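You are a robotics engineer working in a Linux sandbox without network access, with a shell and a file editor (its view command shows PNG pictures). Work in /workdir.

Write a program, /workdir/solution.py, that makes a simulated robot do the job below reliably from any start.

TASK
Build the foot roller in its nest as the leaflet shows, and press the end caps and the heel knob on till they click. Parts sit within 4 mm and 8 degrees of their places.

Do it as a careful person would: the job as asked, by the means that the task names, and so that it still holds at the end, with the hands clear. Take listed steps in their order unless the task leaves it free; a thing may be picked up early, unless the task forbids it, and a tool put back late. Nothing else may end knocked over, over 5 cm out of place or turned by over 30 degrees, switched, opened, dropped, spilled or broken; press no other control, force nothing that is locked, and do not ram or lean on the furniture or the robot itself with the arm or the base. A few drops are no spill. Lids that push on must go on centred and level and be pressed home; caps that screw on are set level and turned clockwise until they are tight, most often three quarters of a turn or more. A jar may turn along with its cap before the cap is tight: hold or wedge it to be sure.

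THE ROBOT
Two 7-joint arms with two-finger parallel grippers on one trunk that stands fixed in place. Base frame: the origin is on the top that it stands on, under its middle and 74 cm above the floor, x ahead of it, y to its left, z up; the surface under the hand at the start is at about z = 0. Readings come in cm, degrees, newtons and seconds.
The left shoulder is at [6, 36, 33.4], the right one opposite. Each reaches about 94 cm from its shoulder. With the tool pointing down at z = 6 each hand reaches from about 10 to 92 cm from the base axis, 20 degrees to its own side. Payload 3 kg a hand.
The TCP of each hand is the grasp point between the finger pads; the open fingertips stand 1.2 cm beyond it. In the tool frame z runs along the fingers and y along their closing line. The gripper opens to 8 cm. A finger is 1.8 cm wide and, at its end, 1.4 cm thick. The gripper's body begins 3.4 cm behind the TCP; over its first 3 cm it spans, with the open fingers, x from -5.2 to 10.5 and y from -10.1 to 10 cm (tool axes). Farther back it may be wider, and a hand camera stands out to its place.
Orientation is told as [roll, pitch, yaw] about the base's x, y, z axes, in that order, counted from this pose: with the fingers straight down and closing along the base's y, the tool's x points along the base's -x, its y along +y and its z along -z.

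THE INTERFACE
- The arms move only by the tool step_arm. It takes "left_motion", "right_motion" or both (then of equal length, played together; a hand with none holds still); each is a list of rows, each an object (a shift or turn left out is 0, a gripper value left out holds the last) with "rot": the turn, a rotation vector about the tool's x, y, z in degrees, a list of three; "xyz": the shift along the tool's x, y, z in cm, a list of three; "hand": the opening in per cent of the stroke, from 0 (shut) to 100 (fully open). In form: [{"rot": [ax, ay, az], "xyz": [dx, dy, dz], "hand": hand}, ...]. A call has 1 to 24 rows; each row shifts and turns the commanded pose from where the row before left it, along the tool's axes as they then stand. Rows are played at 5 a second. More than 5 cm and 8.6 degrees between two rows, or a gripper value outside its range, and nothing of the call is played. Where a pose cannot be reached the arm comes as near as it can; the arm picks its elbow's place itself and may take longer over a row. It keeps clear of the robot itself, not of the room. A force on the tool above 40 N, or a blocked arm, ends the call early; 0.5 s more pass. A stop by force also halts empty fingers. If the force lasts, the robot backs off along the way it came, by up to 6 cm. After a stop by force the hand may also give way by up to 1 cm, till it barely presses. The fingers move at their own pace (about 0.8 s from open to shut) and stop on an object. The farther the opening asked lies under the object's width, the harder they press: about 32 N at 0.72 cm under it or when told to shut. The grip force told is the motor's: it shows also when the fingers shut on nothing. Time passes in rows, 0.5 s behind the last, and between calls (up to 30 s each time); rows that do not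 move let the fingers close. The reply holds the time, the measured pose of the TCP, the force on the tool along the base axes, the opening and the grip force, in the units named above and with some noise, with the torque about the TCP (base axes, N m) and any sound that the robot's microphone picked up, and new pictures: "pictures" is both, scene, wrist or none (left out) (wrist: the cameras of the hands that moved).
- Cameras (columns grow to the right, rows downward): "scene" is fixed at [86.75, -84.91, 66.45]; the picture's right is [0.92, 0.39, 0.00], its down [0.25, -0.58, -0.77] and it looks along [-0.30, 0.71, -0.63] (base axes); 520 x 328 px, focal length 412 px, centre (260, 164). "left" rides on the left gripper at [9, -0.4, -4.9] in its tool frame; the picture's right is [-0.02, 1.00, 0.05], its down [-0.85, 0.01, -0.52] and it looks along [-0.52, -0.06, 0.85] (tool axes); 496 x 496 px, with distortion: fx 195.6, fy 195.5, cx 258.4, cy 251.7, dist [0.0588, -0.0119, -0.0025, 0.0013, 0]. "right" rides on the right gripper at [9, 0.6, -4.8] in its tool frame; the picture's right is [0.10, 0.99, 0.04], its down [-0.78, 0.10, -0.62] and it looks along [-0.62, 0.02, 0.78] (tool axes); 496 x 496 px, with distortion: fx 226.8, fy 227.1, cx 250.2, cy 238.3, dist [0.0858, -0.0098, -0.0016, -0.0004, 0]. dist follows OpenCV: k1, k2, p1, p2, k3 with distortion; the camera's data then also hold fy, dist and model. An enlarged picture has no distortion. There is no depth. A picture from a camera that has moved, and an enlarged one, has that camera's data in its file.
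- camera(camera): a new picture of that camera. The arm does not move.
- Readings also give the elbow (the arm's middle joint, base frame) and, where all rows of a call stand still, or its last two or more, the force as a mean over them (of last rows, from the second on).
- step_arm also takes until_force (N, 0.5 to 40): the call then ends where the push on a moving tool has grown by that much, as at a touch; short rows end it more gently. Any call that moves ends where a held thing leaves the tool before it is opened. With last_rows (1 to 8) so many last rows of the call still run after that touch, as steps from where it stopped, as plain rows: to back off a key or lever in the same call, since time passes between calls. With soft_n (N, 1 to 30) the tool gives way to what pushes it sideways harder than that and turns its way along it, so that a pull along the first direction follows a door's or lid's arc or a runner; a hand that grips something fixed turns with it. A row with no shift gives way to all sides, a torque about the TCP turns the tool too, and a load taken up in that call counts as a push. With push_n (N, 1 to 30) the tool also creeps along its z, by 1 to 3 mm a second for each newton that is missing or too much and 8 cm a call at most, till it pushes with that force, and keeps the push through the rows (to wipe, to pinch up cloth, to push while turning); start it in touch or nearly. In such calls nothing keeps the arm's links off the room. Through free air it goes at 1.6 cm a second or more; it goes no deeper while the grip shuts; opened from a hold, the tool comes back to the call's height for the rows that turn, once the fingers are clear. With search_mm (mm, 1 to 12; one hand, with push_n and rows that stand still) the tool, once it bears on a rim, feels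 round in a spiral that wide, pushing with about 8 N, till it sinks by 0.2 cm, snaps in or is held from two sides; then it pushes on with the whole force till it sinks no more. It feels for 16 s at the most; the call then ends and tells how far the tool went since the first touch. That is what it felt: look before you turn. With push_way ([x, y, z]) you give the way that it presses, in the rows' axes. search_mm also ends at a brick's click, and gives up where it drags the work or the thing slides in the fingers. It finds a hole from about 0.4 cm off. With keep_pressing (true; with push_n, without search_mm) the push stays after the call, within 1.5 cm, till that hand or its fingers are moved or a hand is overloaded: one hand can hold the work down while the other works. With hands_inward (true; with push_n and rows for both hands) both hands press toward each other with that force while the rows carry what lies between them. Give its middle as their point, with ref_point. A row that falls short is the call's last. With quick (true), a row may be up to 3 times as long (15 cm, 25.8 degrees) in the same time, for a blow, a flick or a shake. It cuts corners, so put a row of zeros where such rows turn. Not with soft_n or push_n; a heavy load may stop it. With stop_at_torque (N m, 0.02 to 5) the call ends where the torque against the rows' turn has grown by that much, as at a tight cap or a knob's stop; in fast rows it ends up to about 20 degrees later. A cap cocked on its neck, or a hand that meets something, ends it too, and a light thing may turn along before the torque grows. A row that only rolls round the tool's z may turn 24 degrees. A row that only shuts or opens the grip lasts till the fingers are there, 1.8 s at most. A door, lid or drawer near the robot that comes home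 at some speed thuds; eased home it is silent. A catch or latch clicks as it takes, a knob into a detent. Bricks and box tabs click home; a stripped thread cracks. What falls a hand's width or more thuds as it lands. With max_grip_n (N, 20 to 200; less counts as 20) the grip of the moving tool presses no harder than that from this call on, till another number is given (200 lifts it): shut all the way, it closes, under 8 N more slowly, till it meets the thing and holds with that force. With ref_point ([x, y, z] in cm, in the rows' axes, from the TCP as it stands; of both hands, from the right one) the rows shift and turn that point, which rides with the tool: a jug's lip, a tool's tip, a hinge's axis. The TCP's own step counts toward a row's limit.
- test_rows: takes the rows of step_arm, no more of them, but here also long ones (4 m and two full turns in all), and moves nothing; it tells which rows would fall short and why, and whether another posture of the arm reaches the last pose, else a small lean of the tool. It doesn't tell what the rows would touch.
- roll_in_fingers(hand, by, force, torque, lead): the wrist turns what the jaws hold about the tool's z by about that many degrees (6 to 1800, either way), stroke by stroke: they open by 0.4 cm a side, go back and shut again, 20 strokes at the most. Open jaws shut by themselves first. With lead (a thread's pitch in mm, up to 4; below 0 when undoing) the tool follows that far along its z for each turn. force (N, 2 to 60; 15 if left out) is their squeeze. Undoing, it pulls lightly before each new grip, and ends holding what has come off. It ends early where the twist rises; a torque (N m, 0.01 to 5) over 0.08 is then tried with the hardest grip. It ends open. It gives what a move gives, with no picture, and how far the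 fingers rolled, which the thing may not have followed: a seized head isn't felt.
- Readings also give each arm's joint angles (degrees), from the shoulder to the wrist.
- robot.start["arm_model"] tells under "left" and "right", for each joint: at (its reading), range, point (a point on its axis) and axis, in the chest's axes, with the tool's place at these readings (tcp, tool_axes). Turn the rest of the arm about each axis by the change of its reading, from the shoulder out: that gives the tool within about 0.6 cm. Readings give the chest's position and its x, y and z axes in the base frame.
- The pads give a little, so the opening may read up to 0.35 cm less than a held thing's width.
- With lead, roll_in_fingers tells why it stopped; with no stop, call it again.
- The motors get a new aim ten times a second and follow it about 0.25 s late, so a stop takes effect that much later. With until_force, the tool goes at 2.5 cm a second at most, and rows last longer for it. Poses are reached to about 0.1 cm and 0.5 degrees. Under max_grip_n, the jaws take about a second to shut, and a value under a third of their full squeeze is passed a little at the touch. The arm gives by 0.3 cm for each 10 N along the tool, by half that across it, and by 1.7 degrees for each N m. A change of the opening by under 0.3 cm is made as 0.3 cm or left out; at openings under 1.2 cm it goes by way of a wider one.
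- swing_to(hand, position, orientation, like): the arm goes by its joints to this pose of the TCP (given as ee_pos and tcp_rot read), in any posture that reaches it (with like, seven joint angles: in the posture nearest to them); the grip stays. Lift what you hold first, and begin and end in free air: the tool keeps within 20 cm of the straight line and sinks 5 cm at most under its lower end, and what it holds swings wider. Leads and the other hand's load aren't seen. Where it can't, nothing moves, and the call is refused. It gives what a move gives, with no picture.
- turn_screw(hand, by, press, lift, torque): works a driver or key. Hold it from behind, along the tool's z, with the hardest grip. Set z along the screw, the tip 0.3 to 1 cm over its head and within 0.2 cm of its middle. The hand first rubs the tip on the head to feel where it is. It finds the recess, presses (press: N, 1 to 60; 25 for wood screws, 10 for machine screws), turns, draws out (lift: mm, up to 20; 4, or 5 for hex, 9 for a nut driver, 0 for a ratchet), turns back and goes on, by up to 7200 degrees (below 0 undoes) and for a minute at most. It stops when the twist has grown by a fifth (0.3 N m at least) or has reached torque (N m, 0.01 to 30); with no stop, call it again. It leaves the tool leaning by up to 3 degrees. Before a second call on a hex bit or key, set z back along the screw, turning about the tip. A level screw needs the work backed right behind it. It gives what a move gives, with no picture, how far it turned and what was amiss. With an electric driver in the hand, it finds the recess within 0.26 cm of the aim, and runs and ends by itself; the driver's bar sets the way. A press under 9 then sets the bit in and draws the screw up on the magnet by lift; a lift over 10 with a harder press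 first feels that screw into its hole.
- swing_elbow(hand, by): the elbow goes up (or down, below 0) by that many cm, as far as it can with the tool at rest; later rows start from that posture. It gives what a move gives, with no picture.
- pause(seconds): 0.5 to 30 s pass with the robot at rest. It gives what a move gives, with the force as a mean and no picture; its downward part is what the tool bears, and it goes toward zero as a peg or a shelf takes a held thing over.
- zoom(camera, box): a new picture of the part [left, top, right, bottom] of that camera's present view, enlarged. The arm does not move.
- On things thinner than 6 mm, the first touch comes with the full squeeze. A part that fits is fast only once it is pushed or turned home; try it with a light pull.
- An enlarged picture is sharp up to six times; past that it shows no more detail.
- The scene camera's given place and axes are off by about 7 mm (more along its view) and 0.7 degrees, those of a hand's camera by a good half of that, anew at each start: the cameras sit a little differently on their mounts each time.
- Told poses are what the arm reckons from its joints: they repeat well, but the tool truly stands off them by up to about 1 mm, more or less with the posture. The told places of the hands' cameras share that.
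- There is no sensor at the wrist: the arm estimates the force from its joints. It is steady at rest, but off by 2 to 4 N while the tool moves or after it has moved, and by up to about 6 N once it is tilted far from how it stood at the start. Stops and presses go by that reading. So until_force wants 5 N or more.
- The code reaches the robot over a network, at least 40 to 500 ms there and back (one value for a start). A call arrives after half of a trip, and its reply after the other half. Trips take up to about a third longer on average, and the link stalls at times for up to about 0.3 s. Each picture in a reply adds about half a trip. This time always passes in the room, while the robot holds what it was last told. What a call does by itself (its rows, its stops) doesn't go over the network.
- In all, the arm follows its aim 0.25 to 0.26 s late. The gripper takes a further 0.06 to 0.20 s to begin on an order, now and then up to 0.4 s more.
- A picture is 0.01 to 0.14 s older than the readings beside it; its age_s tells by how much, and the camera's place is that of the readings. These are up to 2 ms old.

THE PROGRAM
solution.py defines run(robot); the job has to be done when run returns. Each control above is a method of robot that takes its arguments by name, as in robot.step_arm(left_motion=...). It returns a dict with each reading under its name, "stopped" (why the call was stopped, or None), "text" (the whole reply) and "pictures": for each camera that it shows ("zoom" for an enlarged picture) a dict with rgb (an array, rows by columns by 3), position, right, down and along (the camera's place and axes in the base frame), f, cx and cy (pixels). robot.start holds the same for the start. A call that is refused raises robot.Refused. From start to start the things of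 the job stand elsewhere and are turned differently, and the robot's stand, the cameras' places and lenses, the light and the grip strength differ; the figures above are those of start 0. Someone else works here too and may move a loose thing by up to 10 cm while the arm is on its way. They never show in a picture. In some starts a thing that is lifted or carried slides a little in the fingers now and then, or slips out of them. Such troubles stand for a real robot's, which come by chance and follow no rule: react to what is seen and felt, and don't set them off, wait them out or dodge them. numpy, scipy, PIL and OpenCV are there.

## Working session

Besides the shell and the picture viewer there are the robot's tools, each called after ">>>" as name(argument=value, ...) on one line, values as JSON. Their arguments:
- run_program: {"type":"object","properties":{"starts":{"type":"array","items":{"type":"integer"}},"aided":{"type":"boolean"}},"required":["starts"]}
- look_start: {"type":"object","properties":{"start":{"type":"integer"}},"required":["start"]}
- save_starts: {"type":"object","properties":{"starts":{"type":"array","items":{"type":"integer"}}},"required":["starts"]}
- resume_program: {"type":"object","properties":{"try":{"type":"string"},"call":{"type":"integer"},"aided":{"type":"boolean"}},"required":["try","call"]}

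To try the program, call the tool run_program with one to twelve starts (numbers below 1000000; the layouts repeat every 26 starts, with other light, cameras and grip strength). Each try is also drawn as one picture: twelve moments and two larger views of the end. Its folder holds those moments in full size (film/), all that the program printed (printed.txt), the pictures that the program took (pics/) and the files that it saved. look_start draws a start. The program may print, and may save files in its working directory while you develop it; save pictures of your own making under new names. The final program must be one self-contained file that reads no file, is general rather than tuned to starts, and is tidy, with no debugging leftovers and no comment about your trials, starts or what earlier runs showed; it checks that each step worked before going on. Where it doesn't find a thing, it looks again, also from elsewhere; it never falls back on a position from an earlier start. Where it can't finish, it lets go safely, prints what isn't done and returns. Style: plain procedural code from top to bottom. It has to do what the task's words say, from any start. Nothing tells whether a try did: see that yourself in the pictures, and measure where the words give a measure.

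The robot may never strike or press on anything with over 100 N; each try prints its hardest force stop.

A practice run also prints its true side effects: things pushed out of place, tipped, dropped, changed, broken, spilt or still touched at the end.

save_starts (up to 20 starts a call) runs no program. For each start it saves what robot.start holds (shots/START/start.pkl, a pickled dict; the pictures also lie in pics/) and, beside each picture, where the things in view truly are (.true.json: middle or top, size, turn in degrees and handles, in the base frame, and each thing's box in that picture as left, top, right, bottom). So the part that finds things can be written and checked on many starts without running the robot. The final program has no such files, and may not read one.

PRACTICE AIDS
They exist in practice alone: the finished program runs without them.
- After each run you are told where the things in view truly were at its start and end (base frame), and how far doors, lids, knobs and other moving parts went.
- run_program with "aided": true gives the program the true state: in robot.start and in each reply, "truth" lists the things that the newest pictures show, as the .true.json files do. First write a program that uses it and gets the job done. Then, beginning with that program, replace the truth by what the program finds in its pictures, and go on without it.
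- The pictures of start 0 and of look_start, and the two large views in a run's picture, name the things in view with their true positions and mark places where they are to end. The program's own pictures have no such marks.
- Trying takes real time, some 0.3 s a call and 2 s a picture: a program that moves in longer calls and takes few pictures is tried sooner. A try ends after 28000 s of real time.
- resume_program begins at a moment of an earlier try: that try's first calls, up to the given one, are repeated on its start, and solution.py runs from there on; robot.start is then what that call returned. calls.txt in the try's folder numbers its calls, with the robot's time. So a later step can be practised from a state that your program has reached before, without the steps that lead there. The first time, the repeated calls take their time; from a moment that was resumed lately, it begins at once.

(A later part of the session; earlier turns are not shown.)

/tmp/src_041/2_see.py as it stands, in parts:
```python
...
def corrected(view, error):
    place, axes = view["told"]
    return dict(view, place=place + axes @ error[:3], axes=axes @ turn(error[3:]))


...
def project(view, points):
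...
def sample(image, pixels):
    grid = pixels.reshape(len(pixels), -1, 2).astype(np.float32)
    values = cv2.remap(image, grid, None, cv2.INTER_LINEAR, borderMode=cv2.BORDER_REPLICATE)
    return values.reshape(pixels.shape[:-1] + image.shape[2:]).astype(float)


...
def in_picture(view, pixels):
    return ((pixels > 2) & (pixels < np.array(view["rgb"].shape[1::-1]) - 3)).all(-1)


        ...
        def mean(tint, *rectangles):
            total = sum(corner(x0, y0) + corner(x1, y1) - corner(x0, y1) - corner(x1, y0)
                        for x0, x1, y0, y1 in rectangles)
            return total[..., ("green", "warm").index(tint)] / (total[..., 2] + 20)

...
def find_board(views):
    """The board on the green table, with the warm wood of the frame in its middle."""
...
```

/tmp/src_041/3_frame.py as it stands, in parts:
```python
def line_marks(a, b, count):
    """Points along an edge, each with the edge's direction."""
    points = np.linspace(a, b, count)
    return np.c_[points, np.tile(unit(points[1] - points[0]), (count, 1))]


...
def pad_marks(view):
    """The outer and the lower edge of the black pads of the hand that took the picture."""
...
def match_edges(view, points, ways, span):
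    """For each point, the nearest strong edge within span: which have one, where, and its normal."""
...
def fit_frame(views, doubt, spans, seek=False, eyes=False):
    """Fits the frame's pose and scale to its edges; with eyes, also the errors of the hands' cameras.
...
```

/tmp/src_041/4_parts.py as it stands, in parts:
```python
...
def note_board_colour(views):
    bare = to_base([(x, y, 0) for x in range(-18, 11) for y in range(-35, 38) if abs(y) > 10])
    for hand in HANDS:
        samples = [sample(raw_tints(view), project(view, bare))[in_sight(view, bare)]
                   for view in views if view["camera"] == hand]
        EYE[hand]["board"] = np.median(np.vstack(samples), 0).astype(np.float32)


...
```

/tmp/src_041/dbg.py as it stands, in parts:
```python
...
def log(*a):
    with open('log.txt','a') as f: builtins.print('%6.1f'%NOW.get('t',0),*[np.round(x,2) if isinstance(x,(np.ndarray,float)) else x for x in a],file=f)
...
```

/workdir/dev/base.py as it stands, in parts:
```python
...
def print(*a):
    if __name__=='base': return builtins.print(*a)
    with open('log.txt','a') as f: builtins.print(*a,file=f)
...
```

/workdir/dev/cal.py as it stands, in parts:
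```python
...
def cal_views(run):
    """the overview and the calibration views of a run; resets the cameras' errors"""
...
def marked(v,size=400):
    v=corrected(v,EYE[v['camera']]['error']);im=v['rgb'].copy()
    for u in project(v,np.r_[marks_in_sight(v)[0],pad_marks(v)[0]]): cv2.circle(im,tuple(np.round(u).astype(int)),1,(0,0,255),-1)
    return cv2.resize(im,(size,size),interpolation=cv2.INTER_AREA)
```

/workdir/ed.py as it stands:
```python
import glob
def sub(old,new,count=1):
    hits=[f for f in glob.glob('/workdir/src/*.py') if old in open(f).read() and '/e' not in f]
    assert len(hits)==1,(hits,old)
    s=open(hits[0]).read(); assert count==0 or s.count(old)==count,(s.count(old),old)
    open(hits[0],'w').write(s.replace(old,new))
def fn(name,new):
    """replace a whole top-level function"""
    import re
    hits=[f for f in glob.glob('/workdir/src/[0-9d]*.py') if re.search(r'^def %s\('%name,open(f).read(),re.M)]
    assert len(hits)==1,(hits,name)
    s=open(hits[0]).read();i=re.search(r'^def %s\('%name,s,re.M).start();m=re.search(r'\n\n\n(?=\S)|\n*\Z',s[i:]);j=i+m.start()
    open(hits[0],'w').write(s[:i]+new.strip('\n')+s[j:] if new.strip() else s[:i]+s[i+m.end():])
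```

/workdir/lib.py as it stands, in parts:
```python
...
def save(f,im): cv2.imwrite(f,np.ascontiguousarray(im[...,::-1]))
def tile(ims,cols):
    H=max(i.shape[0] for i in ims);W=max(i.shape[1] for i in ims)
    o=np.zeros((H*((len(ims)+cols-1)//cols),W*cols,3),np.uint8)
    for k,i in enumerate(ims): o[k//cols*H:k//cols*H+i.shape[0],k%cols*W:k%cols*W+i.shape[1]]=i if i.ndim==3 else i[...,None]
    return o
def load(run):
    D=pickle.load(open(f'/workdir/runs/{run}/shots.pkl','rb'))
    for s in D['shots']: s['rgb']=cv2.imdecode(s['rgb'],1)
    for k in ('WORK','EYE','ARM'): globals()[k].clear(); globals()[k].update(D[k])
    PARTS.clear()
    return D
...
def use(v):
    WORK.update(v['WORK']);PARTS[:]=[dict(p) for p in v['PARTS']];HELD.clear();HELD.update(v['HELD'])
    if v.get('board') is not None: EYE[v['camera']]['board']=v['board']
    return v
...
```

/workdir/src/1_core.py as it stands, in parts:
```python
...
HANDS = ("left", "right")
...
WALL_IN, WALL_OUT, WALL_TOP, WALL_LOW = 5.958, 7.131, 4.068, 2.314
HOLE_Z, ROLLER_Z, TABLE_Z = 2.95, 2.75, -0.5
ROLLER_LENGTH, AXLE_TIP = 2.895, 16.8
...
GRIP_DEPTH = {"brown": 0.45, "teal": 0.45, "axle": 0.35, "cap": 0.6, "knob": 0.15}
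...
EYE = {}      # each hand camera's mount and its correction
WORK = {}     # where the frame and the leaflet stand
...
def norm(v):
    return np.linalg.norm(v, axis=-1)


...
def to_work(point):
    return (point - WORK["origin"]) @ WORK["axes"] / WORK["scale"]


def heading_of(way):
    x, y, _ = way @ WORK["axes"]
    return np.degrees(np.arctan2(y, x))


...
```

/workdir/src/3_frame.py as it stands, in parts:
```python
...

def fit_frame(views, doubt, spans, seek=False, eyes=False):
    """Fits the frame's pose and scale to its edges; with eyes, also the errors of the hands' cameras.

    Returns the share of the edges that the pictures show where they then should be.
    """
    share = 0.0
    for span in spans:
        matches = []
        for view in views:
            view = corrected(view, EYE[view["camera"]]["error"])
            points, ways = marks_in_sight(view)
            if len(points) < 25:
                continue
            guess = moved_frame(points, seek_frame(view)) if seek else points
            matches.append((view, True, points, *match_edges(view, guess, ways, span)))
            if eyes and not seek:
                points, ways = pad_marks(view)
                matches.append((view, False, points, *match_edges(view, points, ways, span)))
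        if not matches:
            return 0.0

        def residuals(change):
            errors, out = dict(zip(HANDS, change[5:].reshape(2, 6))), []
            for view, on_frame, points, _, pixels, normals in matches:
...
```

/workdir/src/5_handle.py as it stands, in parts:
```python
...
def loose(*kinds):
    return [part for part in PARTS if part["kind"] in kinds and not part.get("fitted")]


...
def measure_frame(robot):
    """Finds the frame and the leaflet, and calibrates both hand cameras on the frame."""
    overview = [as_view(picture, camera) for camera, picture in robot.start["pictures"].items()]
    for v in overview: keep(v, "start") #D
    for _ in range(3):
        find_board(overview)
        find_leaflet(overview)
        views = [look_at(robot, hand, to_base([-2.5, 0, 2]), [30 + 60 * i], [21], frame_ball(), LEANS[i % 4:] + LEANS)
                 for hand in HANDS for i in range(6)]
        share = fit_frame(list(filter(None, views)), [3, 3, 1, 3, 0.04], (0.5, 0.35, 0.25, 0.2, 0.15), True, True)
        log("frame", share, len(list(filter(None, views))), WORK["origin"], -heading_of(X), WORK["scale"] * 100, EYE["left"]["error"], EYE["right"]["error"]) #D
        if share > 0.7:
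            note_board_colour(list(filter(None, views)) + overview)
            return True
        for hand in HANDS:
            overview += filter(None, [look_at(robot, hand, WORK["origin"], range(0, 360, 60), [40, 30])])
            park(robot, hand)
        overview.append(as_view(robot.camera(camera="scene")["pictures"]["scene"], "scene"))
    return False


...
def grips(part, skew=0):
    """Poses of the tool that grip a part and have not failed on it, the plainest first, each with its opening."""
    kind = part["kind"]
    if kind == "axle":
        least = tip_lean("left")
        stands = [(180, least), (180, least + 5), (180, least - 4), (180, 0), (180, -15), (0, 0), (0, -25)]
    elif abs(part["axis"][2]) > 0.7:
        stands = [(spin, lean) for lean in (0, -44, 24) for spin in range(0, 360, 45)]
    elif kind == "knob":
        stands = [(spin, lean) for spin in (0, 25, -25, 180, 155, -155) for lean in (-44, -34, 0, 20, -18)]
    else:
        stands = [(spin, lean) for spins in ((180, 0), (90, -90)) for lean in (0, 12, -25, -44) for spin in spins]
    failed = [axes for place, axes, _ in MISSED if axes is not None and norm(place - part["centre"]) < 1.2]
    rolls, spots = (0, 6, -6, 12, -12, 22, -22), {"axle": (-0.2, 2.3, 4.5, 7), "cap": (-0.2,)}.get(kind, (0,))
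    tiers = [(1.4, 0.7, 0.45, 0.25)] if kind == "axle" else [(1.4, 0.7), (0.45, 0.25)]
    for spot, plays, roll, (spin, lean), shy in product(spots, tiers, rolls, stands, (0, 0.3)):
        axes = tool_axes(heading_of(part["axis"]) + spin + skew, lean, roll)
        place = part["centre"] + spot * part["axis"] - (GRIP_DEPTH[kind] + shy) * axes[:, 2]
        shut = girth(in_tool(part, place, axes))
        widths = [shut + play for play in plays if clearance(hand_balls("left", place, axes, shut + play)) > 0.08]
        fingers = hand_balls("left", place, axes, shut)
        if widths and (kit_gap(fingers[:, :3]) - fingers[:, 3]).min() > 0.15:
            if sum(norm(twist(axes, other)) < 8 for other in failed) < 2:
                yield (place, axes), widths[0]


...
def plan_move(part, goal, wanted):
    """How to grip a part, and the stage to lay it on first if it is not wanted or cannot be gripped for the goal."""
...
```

View /workdir/v/a.png

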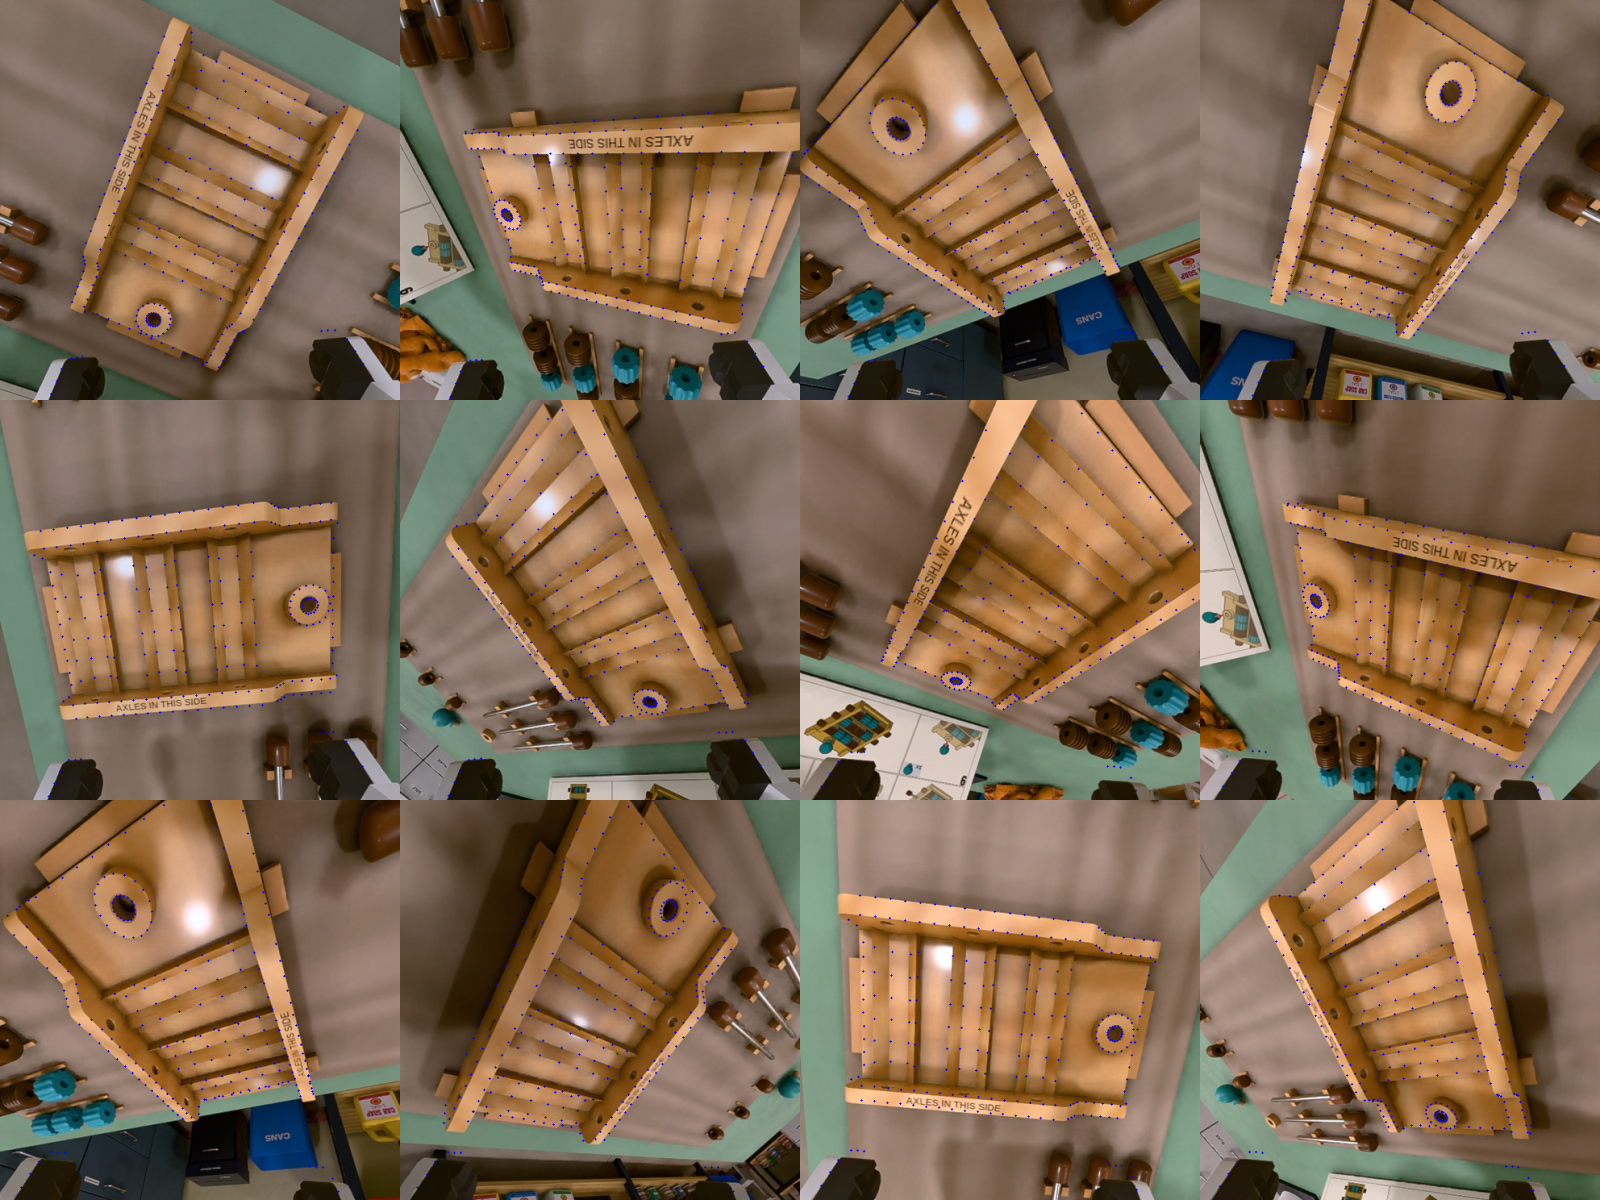

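```bash
cd /workdir && cat > /tmp/e.py <<'E'
from ed import *
sub('''def fit_frame(views, doubt, spans, seek=False, eyes=False):
    """Fits the frame's pose and scale to its edges; with eyes, also the errors of the hands' cameras.

    Returns the share''','''def fit_frame(views, doubt, spans, seek=False, eyes=False, pads=False):
    """Fits the frame's pose and scale to its edges; with eyes, also the errors of the hands' cameras.

    With pads, the edges of the finger pads count too, which needs a fit that is close already.
    Returns the share''')
sub("            if eyes and not seek:","            if pads:")
E
PYTHONPATH=. python3 /tmp/e.py; cat > dev/t_cal.py <<'E'
exec(open('dev/cal.py').read())
def padmiss(views):
    out=[]
    for h in HANDS:
        R=[]
        for v in views:
            if v['camera']!=h: continue
            v=corrected(v,EYE[h]['error']);p,w=pad_marks(v);f,px,n=match_edges(v,p,w,.3)
            R.append(np.where(f,((project(v,p)-px)*n).sum(1)*10/v['f'],np.nan))
        out.append(np.nanmedian(np.array(R).reshape(-1,4,3),(0,2)))
    return np.concatenate(out)
for run in sys.argv[1:]:
    try: over,views,W,fin=cal_views(run)
    except Exception as e: print(run,'skip',repr(e)[:40]);continue
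    t0=time.time()
    find_board(over)
    def st(sh): return '%.2f d%s y%.2f s%.3f e%.2f/%.2f'%(sh,WORK['origin']-W['origin'],heading_of(W['axes'][:,0]),WORK['scale']-W['scale'],*[max(abs(EYE[h]['error']-fin[h])[k:k+3].max() for h in HANDS) for k in (0,3)])
    a=st(fit_frame(views,[3,3,1,3,.04],(.5,.5,.35,.25,.2),True,True));m=padmiss(views)
    b=st(fit_frame(views,[3,3,1,3,.04],(.25,.2,.15),False,True,True))
    print(run[4:],a,'pad %.2f'%np.nanmax(abs(m)),'|',b,'pad %.2f'%np.nanmax(abs(padmiss(views))),round(time.time()-t0),flush=True)
E
python3 - <<'E' > dev/cal_runs.txt
import glob,os
seen={}
for r in sorted(glob.glob('/workdir/runs/0[234]*')):
    if os.path.exists(r+'/shots.pkl') and os.path.exists(r+'/log.txt') and ' frame ' in open(r+'/log.txt').read() and len(glob.glob(r+'/pics/*zoom.png'))>12: seen[r.split('_')[1]]=os.path.basename(r)
print('\n'.join(seen.values()))
E
wc -l dev/cal_runs.txt; export OMP_NUM_THREADS=1; (python3 -W ignore dev/t_cal.py $(sed -n '1~2p' dev/cal_runs.txt) > /tmp/c1.txt &  python3 -W ignore dev/t_cal.py $(sed -n '2~2p' dev/cal_runs.txt) > /tmp/c2.txt; wait); cat /tmp/c1.txt /tmp/c2.txt | sed 's/  */ /g'
```

```text
42 dev/cal_runs.txt
start4 0.96 d[-0. -0.02 0.02] y0.03 s-0.006 e0.12/0.14 pad 0.10 | 0.96 d[-0. -0. -0.] y0.01 s-0.000 e0.03/0.08 pad 0.01 11
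start0 0.97 d[ 0.1 0.03 -0.06] y0.15 s0.038 e0.82/0.16 pad 0.21 | 0.90 d[0.07 0.02 0.01] y0.22 s0.023 e0.54/0.86 pad 0.09 11
start2 0.95 d[-0.02 0.22 -0.14] y-0.03 s0.073 e1.60/0.11 pad 0.15 | 0.92 d[-0.01 0.22 -0.14] y0.15 s0.074 e1.64/0.46 pad 0.20 11
start27 0.98 d[ 0.03 0. -0.02] y0.00 s0.011 e0.24/0.15 pad 0.17 | 0.98 d[ 0. 0. -0.] y0.02 s0.001 e0.05/0.11 pad 0.00 11
start9 0.98 d[ 0.04 -0.02 -0.03] y-0.03 s0.021 e0.43/0.22 pad 0.28 | 0.99 d[-0. -0. 0.] y0.02 s-0.000 e0.03/0.07 pad 0.00 11
start31 0.96 d[ 0.03 -0.01 -0.02] y0.05 s0.009 e0.20/0.14 pad 0.14 | 0.97 d[ 0. 0. -0.01] y-0.07 s0.001 e0.09/0.21 pad 0.01 11
start33 0.98 d[ 0.02 -0.01 -0.02] y0.07 s0.012 e0.25/0.12 pad 0.17 | 0.99 d[0. 0. 0.] y-0.14 s0.000 e0.09/0.23 pad 0.00 11
start29 0.97 d[-0.12 -0.04 0.07] y0.19 s-0.034 e0.72/0.37 pad 0.25 | 0.96 d[-0. -0. 0.] y-0.01 s-0.001 e0.03/0.03 pad 0.01 11
start54 0.92 d[ 0.1 -0.02 -0.07] y0.09 s0.042 e0.96/0.27 pad 0.26 | 0.90 d[ 0.04 -0.04 0. ] y0.47 s0.019 e0.45/0.73 pad 0.07 11
start60 0.96 d[-0.07 0.02 0.08] y-0.04 s-0.030 e0.65/0.24 pad 0.29 | 0.97 d[-0. 0.01 0. ] y-0.06 s-0.001 e0.04/0.10 pad 0.01 11
start64 0.97 d[ 0.13 0.04 -0.08] y-0.25 s0.049 e1.05/0.28 pad 0.29 | 0.90 d[ 0.13 0.04 -0.07] y-0.39 s0.048 e1.04/0.52 pad 0.28 11
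start53 0.98 d[ 0.04 -0. -0.04] y0.05 s0.022 e0.47/0.15 pad 0.31 | 0.98 d[-0. 0. 0.] y-0.09 s0.000 e0.03/0.10 pad 0.01 11
start62 0.99 d[ 0.02 0.08 -0.08] y-0.09 s0.034 e0.73/0.12 pad 0.19 | 0.96 d[ 0. 0.05 -0.02] y-0.27 s0.019 e0.40/0.62 pad 0.10 11
start92 0.96 d[-0.1 -0.1 0.08] y-0.13 s-0.026 e0.58/0.20 pad 0.32 | 0.95 d[ 0. 0. -0.01] y-0.02 s0.001 e0.02/0.04 pad 0.00 11
start55 0.98 d[ 0.1 0.15 -0.1 ] y0.15 s0.051 e1.11/0.19 pad 0.27 | 0.92 d[ 0.13 0.08 -0.05] y1.17 s0.039 e0.84/1.20 pad 0.04 11
start13 0.97 d[ 0.02 -0.01 -0. ] y0.30 s0.007 e0.14/0.30 pad 0.16 | 0.97 d[ 0. -0. -0.01] y0.12 s0.001 e0.09/0.23 pad 0.01 11
start16 0.98 d[ 0.22 -0.13 -0.22] y0.09 s0.090 e1.83/0.11 pad 0.21 | 0.95 d[ 0.21 -0.15 -0.22] y0.35 s0.093 e1.89/0.42 pad 0.15 11
start18 0.96 d[ 0.08 0.02 -0.07] y-0.04 s0.037 e0.78/0.14 pad 0.24 | 0.93 d[ 0.06 -0.01 -0. ] y0.57 s0.017 e0.44/0.61 pad 0.30 11
start117 0.96 d[ 0.02 0.11 -0.02] y-2.29 s0.012 e0.44/1.84 pad 0.31 | 0.94 d[-0.04 0.09 0.03] y-1.98 s-0.011 e0.39/1.54 pad 0.07 11
start133 0.98 d[ 0.01 0.01 -0.02] y-0.08 s0.010 e0.21/0.15 pad 0.16 | 0.99 d[ 0. 0. -0.] y0.00 s0.000 e0.04/0.10 pad 0.01 11
start138 0.97 d[-0. -0. 0.01] y0.04 s-0.001 e0.05/0.13 pad 0.04 | 0.98 d[-0. -0.01 0.01] y0.17 s-0.001 e0.08/0.23 pad 0.01 11
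start5 0.90 d[ 0.19 0.01 -0.12] y-0.83 s0.069 e1.55/0.77 pad 0.09 | 0.82 d[ 0.21 -0.02 -0.16] y-0.76 s0.087 e2.06/0.74 pad 0.19 11
start1 0.98 d[ 0.07 0. -0.07] y0.09 s0.030 e0.69/0.10 pad 0.16 | 0.92 d[ 0.06 -0. -0.01] y0.30 s0.023 e0.61/0.99 pad 0.11 11
start3 0.96 d[ 0.01 0.04 -0.03] y-0.10 s0.016 e0.33/0.22 pad 0.23 | 0.96 d[ 0. -0. -0.] y0.12 s0.001 e0.04/0.11 pad 0.01 11
start6 0.98 d[ 0.04 -0.01 -0.03] y0.18 s0.021 e0.45/0.20 pad 0.26 | 0.98 d[ 0. 0. -0.] y-0.13 s0.001 e0.06/0.17 pad 0.00 11
start10 0.97 d[-0.03 -0.03 0.04] y-0.11 s-0.015 e0.32/0.13 pad 0.18 | 0.98 d[ 0.01 -0.01 -0.01] y0.21 s0.001 e0.05/0.17 pad 0.00 11
start32 0.98 d[ 0.06 0.07 -0.03] y0.06 s0.019 e0.39/0.08 pad 0.25 | 0.98 d[-0. -0. -0.] y0.04 s-0.001 e0.04/0.06 pad 0.01 11
start36 0.98 d[-0.01 -0.01 0.02] y0.12 s-0.005 e0.12/0.23 pad 0.09 | 0.98 d[ 0. -0.01 0. ] y0.29 s0.000 e0.09/0.26 pad 0.01 11
start34 0.97 d[-0.07 0.01 0.06] y0.03 s-0.020 e0.45/0.17 pad 0.19 | 0.98 d[-0. -0.01 0. ] y0.16 s-0.001 e0.08/0.19 pad 0.00 11
start56 0.98 d[-0.08 -0.04 0.08] y0.06 s-0.037 e0.76/0.19 pad 0.27 | 0.97 d[ 0. -0.04 -0.01] y0.92 s-0.004 e0.23/0.82 pad 0.14 11
start63 0.97 d[-0.03 0.02 0.04] y-0.19 s-0.013 e0.28/0.23 pad 0.18 | 0.98 d[-0. 0. -0.01] y-0.03 s-0.000 e0.04/0.10 pad 0.01 11
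start78 0.95 d[ 0.02 -0. -0.01] y-0.02 s0.006 e0.16/0.07 pad 0.10 | 0.95 d[0. 0.01 0. ] y-0.15 s0.000 e0.08/0.22 pad 0.00 11
start59 0.98 d[ 0.01 -0.02 -0.03] y0.06 s0.014 e0.29/0.12 pad 0.19 | 0.99 d[-0. -0. -0.] y0.07 s0.000 e0.03/0.07 pad 0.01 11
start87 0.93 d[ 0.25 0.06 -0.11] y-0.23 s0.055 e1.12/0.32 pad 0.28 | 0.88 d[0.11 0.06 0.02] y-0.57 s0.026 e0.57/0.89 pad 0.13 11
start35 0.97 d[ 0.04 -0.07 -0.06] y-0.08 s0.027 e0.58/0.34 pad 0.25 | 0.93 d[ 0.07 -0.02 -0. ] y-1.18 s0.015 e0.37/0.98 pad 0.29 11
start58 0.97 d[0. 0. 0.01] y-0.05 s-0.001 e0.13/0.31 pad 0.08 | 0.97 d[-0. 0. 0.] y-0.06 s-0.000 e0.02/0.07 pad 0.01 11
start15 0.96 d[-0.09 0.06 0.1 ] y-0.23 s-0.046 e1.00/0.27 pad 0.28 | 0.90 d[-0.11 0.09 0.16] y-0.63 s-0.063 e1.37/0.74 pad 0.34 11
start17 0.98 d[ 0.04 0.03 -0.04] y-0.14 s0.016 e0.38/0.16 pad 0.22 | 0.97 d[-0. 0. 0.01] y-0.09 s-0.001 e0.05/0.12 pad 0.00 11
start19 0.97 d[ 0.04 -0.01 -0.03] y0.13 s0.014 e0.29/0.17 pad 0.19 | 0.98 d[-0. 0. 0.] y-0.06 s-0.000 e0.04/0.10 pad 0.01 11
start132 0.98 d[-0.03 -0. 0.02] y-0.13 s-0.008 e0.19/0.14 pad 0.10 | 0.99 d[ 0. -0. -0.] y0.04 s0.001 e0.02/0.06 pad 0.00 11
start136 0.98 d[ 0.08 -0.08 -0.13] y0.12 s0.074 e1.53/0.23 pad 0.10 | 0.94 d[ 0.1 -0.1 -0.16] y0.03 s0.087 e1.79/0.32 pad 0.18 11
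start140 0.98 d[-0.02 -0.01 0.03] y-0.06 s-0.008 e0.20/0.26 pad 0.09 | 0.98 d[-0. -0. -0.] y0.03 s-0.000 e0.04/0.11 pad 0.01 11
```

```bash
cd /workdir && cat > /tmp/e.py <<'E'
from ed import *
sub('''def fit_frame(views, doubt, spans, seek=False, eyes=False, pads=False):
    """Fits the frame's pose and scale to its edges; with eyes, also the errors of the hands' cameras.

    With pads, the edges of the finger pads count too, which needs a fit that is close already.
    Returns the share''','''def fit_frame(views, doubt, spans, seek=False, eyes=False):
    """Fits the frame's pose and scale to its edges; with eyes, also the errors of the hands' cameras.

    The pads, whose places are known, then tell a larger frame from a nearer camera.
    Returns the share''')
sub('''            if pads:
                points, ways = pad_marks(view)
                matches.append((view, False, points, *match_edges(view, points, ways, span)))''','''            if eyes:
                points, ways = pad_marks(view)
                matches.append((view, False, points, *match_edges(view, points, ways, 0.15)))''')
fn('pad_marks','''def pad_marks(view, grown=0.0):
    """The outer and the lower edge of the black pads of the hand that took the picture."""
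    place, axes, width = view["hands"][view["camera"]]
    y, outer, lower = width / 2, 0.96 + grown, 1 + grown
    marks = np.vstack([line_marks((0.87, side * (y + y0), z0), (0.87, side * (y + y1), z1), 3) for side in (-1, 1)
                       for y0, z0, y1, z1 in ((outer, -0.3, outer, 0.6), (0.3, lower, 0.75, lower))])
    return place + marks[:, :3] @ axes.T, marks[:, 3:] @ axes.T


def seek_pads(views):
    """The error of a hand's camera, as a shift alone, that best lays the pads' edges on its pictures."""
    across = np.arange(-1.3, 1.35, 0.1)
    shifts = np.array(list(product(across, across, np.arange(-2.1, 2.15, 0.1))))
    score = np.zeros(len(shifts))
    for view in views:
        view = corrected(view, np.zeros(6))
        light = np.log(gaussian_filter(view["rgb"].mean(-1), 1) + 20)
        inner, outer = [project(view, pad_marks(view, grown)[0] - (shifts @ view["axes"].T)[:, None])
                        for grown in (-0.08, 0.08)]
        score += (np.tanh(sample(light, outer) - sample(light, inner)) * in_picture(view, outer)).mean(1)
    return np.r_[shifts[score.argmax()], 0, 0, 0]
''')
E
PYTHONPATH=. python3 /tmp/e.py; python3 - <<'E'
s=open('/workdir/dev/t_cal.py').read()
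i=s.index("    a=st(fit_frame")
s=s[:i]+'''    for h in HANDS: EYE[h]['error']=seek_pads([v for v in views if v['camera']==h])
    e0={h:EYE[h]['error'] for h in HANDS};m=padmiss(views)
    b=st(fit_frame(views,[3,3,1,3,.04],(.5,.35,.25,.2,.15),True,True))
    print(run[4:],'init',*[(e0[h]-EYE[h]['error'])[:3] for h in HANDS],'|',b,'pad %.2f'%np.nanmax(abs(padmiss(views))),'max',np.max([abs(EYE[h]['error']) for h in HANDS],0).round(1),flush=True)
'''
open('/workdir/dev/t_cal.py','w').write(s)
E
export OMP_NUM_THREADS=1; (python3 -W ignore dev/t_cal.py $(sed -n '1~2p' dev/cal_runs.txt) > /tmp/c1.txt &  python3 -W ignore dev/t_cal.py $(sed -n '2~2p' dev/cal_runs.txt) > /tmp/c2.txt; wait); cat /tmp/c1.txt /tmp/c2.txt | sed 's/  */ /g; s/ d\[[^]]*\]//; s/0\././g'
```

```text
start4 init [ .08 .04 -.07] [.04 .03 .01] | .96 y.01 s-.000 e.03/.08 pad .01 max [.6 .1 .8 .5 .5 .2]
start0 init [.16 .04 .06] [ .01 -. -.04] | .97 y-.06 s.001 e.04/.10 pad .00 max [.3 .1 .4 .2 .5 .5]
start2 init [-.06 .04 .04] [.08 .04 .02] | .95 y.10 s-.004 e.18/.31 pad .01 max [.3 .3 .5 .4 .4 .2]
start27 init [-.04 .01 -.03] [ .01 -.07 .07] | .98 y.02 s.001 e.05/.11 pad .00 max [.5 .2 .9 .4 .2 .4]
start9 init [-.06 .01 -.06] [-.01 -. -.01] | .99 y.02 s-.000 e.03/.07 pad .00 max [.4 .1 .4 .3 .1 .3]
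start31 init [ .08 -.03 .02] [-.03 .08 -.08] | .97 y-.07 s.001 e.09/.21 pad .01 max [.3 .5 .6 .6 .3 .5]
start33 init [ .01 -.02 -.02] [ .08 -.07 -.02] | .99 y-.14 s.000 e.09/.23 pad .00 max [.4 .5 .3 .1 .2 .5]
start29 init [-.01 -.03 -.02] [ .05 -.03 -.03] | .96 y.00 s-.001 e.03/.04 pad .00 max [.1 .2 .6 .1 .1 . ]
start54 init [.04 .06 .01] [-.03 -. .07] | .91 y.02 s.000 e.06/.13 pad .00 max [.1 .2 .9 .3 .4 .4]
start60 init [.11 . .08] [ .02 .02 -.06] | .97 y-.06 s-.001 e.04/.10 pad .01 max [.3 .1 .6 .4 .5 .2]
start64 init [ .1 -.01 -.01] [-.07 .02 .01] | .98 y-.02 s.001 e.03/.07 pad .00 max [.3 .1 .5 .2 .4 .2]
start53 init [-.05 -.03 -.01] [ .01 -. -.05] | .98 y-.08 s.000 e.03/.10 pad .01 max [.1 .2 1. .2 .1 .4]
start62 init [-.08 .03 -.06] [ .01 -.02 -.03] | .99 y.03 s.000 e.06/.13 pad .01 max [.2 .3 .4 .3 .3 .1]
start92 init [ .16 .02 -.02] [-.05 .05 .02] | .95 y-.02 s.001 e.02/.04 pad .00 max [.3 .2 .8 .2 .5 .4]
start55 init [.01 .02 .03] [-. .02 .01] | .98 y-.07 s.001 e.04/.08 pad .01 max [.3 .2 .4 .1 .3 .3]
start13 init [ .06 .02 -.05] [ .13 -.05 -.03] | .97 y.12 s.001 e.09/.23 pad .00 max [.3 .2 1. .2 .6 .4]
start16 init [-.06 -.09 . ] [ .08 .05 -.04] | .97 y-.10 s-.001 e.04/.11 pad .01 max [.2 .1 .3 .4 .8 .3]
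start18 init [-.07 -.06 -.1 ] [ .05 .12 -. ] | .95 y-.07 s.000 e.07/.18 pad .01 max [.2 .4 .4 .8 .1 .4]
start117 init [.03 .09 .02] [.03 . . ] | .96 y-2.45 s-.013 e.48/1.99 pad .00 max [.1 .2 1.1 .4 .1 . ]
start133 init [-.01 -. -.01] [ .04 . -.02] | .98 y-.01 s.000 e.04/.10 pad .01 max [.5 .1 .7 .2 .4 .4]
start138 init [-.03 -.04 .04] [-.07 .02 -.02] | .98 y.17 s-.001 e.08/.23 pad .01 max [.1 .3 1. .4 .2 .2]
start5 init [-.01 -.08 -.03] [-.03 -.07 -.02] | .84 y.06 s.001 e.05/.21 pad .01 max [.7 .2 .5 .2 .1 .1]
start1 init [ .01 .02 -.02] [ .16 . -.01] | .97 y-.08 s.000 e.06/.16 pad .01 max [.2 .6 1.1 .3 .8 .4]
start3 init [-.11 .05 -.04] [-.08 .01 -.06] | .96 y.12 s.001 e.04/.11 pad .01 max [.2 .3 .7 .4 .6 .2]
start6 init [ . .08 -.08] [ .01 -.02 -.03] | .98 y-.12 s.001 e.06/.16 pad .01 max [.5 .4 .7 .8 .4 .1]
start10 init [ .01 .06 -.06] [ .02 .07 -.09] | .98 y.21 s.001 e.05/.18 pad .00 max [.4 .3 .6 .8 .2 .5]
start32 init [ .05 -.01 .02] [ .09 -.01 -.07] | .98 y.03 s-.001 e.04/.05 pad .01 max [.4 .4 .5 .3 .1 .3]
start36 init [.02 .01 .02] [-.09 -.02 -.01] | .98 y.28 s.000 e.09/.25 pad .01 max [.5 . .3 .1 . .6]
start34 init [-.07 -.02 -.07] [-.08 .1 -.09] | .98 y.16 s-.001 e.08/.19 pad .00 max [.3 .3 1. .7 .1 .5]
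start56 init [ .04 -.02 -.02] [-.03 -.01 .05] | .98 y.06 s-.000 e.07/.17 pad .01 max [.1 .4 .3 .2 .4 .3]
start63 init [ .09 .1 -.04] [ .01 -.08 -. ] | .98 y-.03 s-.000 e.04/.11 pad .01 max [.3 .1 .4 .5 .5 .3]
start78 init [ .16 .06 -.05] [-.06 .02 -.05] | .95 y-.15 s.000 e.08/.21 pad .00 max [.5 . .5 .3 .5 .4]
start59 init [ .03 -.01 .01] [ .01 .05 -.03] | .99 y.06 s.000 e.03/.07 pad .00 max [.1 .7 .3 .3 .4 .5]
start87 init [.08 . . ] [.13 .06 . ] | .92 y.11 s-.001 e.04/.11 pad .01 max [.2 .2 .2 .6 .6 .1]
start35 init [-.16 .01 -.1 ] [ .01 -.02 .05] | .96 y.04 s-.001 e.04/.11 pad .01 max [.4 .1 .1 .4 .5 .2]
start58 init [ .01 .01 -.02] [ .02 -.03 -.04] | .97 y-.05 s-.000 e.02/.06 pad .01 max [.1 .1 .1 .4 .1 .2]
start15 init [ .13 .05 -.06] [ .14 -.05 .07] | .97 y-.18 s-.001 e.08/.23 pad .01 max [.2 .3 .2 .4 .8 .3]
start17 init [ .17 -.02 -.05] [-.03 .04 .03] | .97 y-.09 s-.001 e.05/.12 pad .00 max [.3 .5 .7 .3 .8 .4]
start19 init [ . -.07 -.02] [-. .03 -.02] | .98 y-.07 s-.000 e.04/.10 pad .01 max [.1 .4 .4 .3 .2 .3]
start132 init [-.01 -.1 .02] [ .1 .01 -.13] | .99 y.03 s.001 e.02/.05 pad .00 max [. .3 .4 .4 .3 .3]
start136 init [-.01 .07 -.03] [-.01 .04 . ] | .97 y.09 s-.001 e.04/.08 pad .00 max [.2 .1 .5 .4 .2 .2]
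start140 init [-.01 .05 .03] [.03 .01 .06] | .98 y.01 s-.000 e.04/.09 pad .01 max [.5 .5 .3 .3 . .5]
```

```bash
cd /workdir && cat > /tmp/e.py <<'E'
from ed import *
sub("    score = np.zeros(len(shifts))\n","    score = -0.01 * norm(shifts)\n")
sub('''    for _ in range(3):
        find_board(overview)''','''    for enough in (0.88, 0.8, 0.7):
        find_board(overview)''')
sub('''        share = fit_frame(list(filter(None, views)), [3, 3, 1, 3, 0.04], (0.5, 0.35, 0.25, 0.2, 0.15), True, True)
''','''        views = list(filter(None, views))
        for hand in HANDS:
            EYE[hand]["error"] = seek_pads([view for view in views if view["camera"] == hand])
        share = fit_frame(views, [3, 3, 1, 3, 0.04], (0.5, 0.35, 0.25, 0.2, 0.15), seek=True, eyes=True)
''')
sub('''        if share > 0.7:
            note_board_colour(list(filter(None, views)) + overview)''','''        if share > enough:
            note_board_colour(views + overview)''')
sub('''    rolls, spots = (0, 6, -6, 12, -12, 22, -22), {"axle": (-0.2, 2.3, 4.5, 7), "cap": (-0.2,)}.get(kind, (0,))
''','''    rolls = (0, 6, -6, 12, -12, 22, -22)
    spots = {"axle": (-0.2, 2.3, 4.5, 7, 9.5, 12, 14), "cap": (-0.2,)}.get(kind, (0,))
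''')
sub('''        place = part["centre"] + spot * part["axis"] - (GRIP_DEPTH[kind] + shy) * axes[:, 2]
''','''        depth = min(GRIP_DEPTH[kind] + 0.035 * spot + shy, 0.9)
        place = part["centre"] + spot * part["axis"] - depth * axes[:, 2]
''')
E
PYTHONPATH=. python3 /tmp/e.py; cat > /tmp/l.py <<'E'
exec(open('dev/cal.py').read())
D=load('043_start133')
v=[s for s in D['shots'] if s['tag']=='survey' and abs(s['t']-1018.8)<1][0];use(v)
x=-6.0
home = np.array([x, WALL_OUT + 1.03, HOLE_Z]);start = np.array([x, WALL_OUT + AXLE_TIP + 0.8, HOLE_Z])
goal = {"hands": ("left", "right"), "axis": -Y, "headings": (90,), "lean": 25,"way": [start + [0, 1, 2.5], *np.linspace(start, home + 0.3 * Y, 10)]}
p=loose('axle')[0]
t0=time.time();plan,stage=plan_move(p,goal,True);print(time.time()-t0)
if plan: print(plan[0],plan[1],to_work(plan[2][0]),WORK['axes'].T@plan[2][1],plan[3],stage)
over,views,W,fin=cal_views([r for r in open('dev/cal_runs.txt').read().split() if r.endswith('start5')][0])
find_board(over)
for h in HANDS: EYE[h]['error']=seek_pads([v for v in views if v['camera']==h])
print(fit_frame(views,[3,3,1,3,.04],(.5,.35,.25,.2,.15),True,True))
save('v/a.png',tile([marked(v,300) for v in views[::2]],6))
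E
python3 /tmp/l.py; cat dev/t_nom.py
```

```text
9.118226051330566
left [  65.34    7.62   -1.43  159.44  -21.33   15.55 -143.92] [-19.62  26.33   1.45] [[ 0.01 -0.99  0.1 ]
 [-1.   -0.01  0.  ]
 [ 0.   -0.1  -0.99]] 2.12 {'hands': ['left', 'right'], 'lean': 50, 'way': [array([ 2.  , 15.  ,  6.23]), array([ 2.  , 15.  ,  1.23])], 'axis': array([ 0.  ,  1.  , -0.04]), 'headings': [270, 90, 180, 0]}
0.8406239403187521
__name__='x'
exec(open('dev/t_moved.py').read())
__name__='__main__'
def nom(n):
    setup(n);out='%d yaw %.0f'%(n,-heading_of(X))
    for p in list(PARTS):
        k=p['kind'];t=time.process_time();plan,stage=plan_move(p,goal_of(k,ROWS[len(out)%3]),True);t=time.process_time()-t
        if k in COLOURS and plan and not stage and plan[0]=='right' and plan[2][1][2,2]<-.99: continue
        out+=' %s%s:%s'%(k[0],to_work(p['centre'])[:2].round().astype(int) if not plan else '',plan and plan[0][0]+'%d'%angle(plan[2][1][:,2],-Z)+('STR' if strained(plan[1]) else '')+('^' if in_tool(p,*plan[2])['centre'][2]>GRIP_DEPTH[k]+.15 else ''))+('S' if stage else '')+(' %.0fs'%t if t>10 else '')
    return out
for r in Pool(2).map(nom,sorted(RUNS)): print(r)
```

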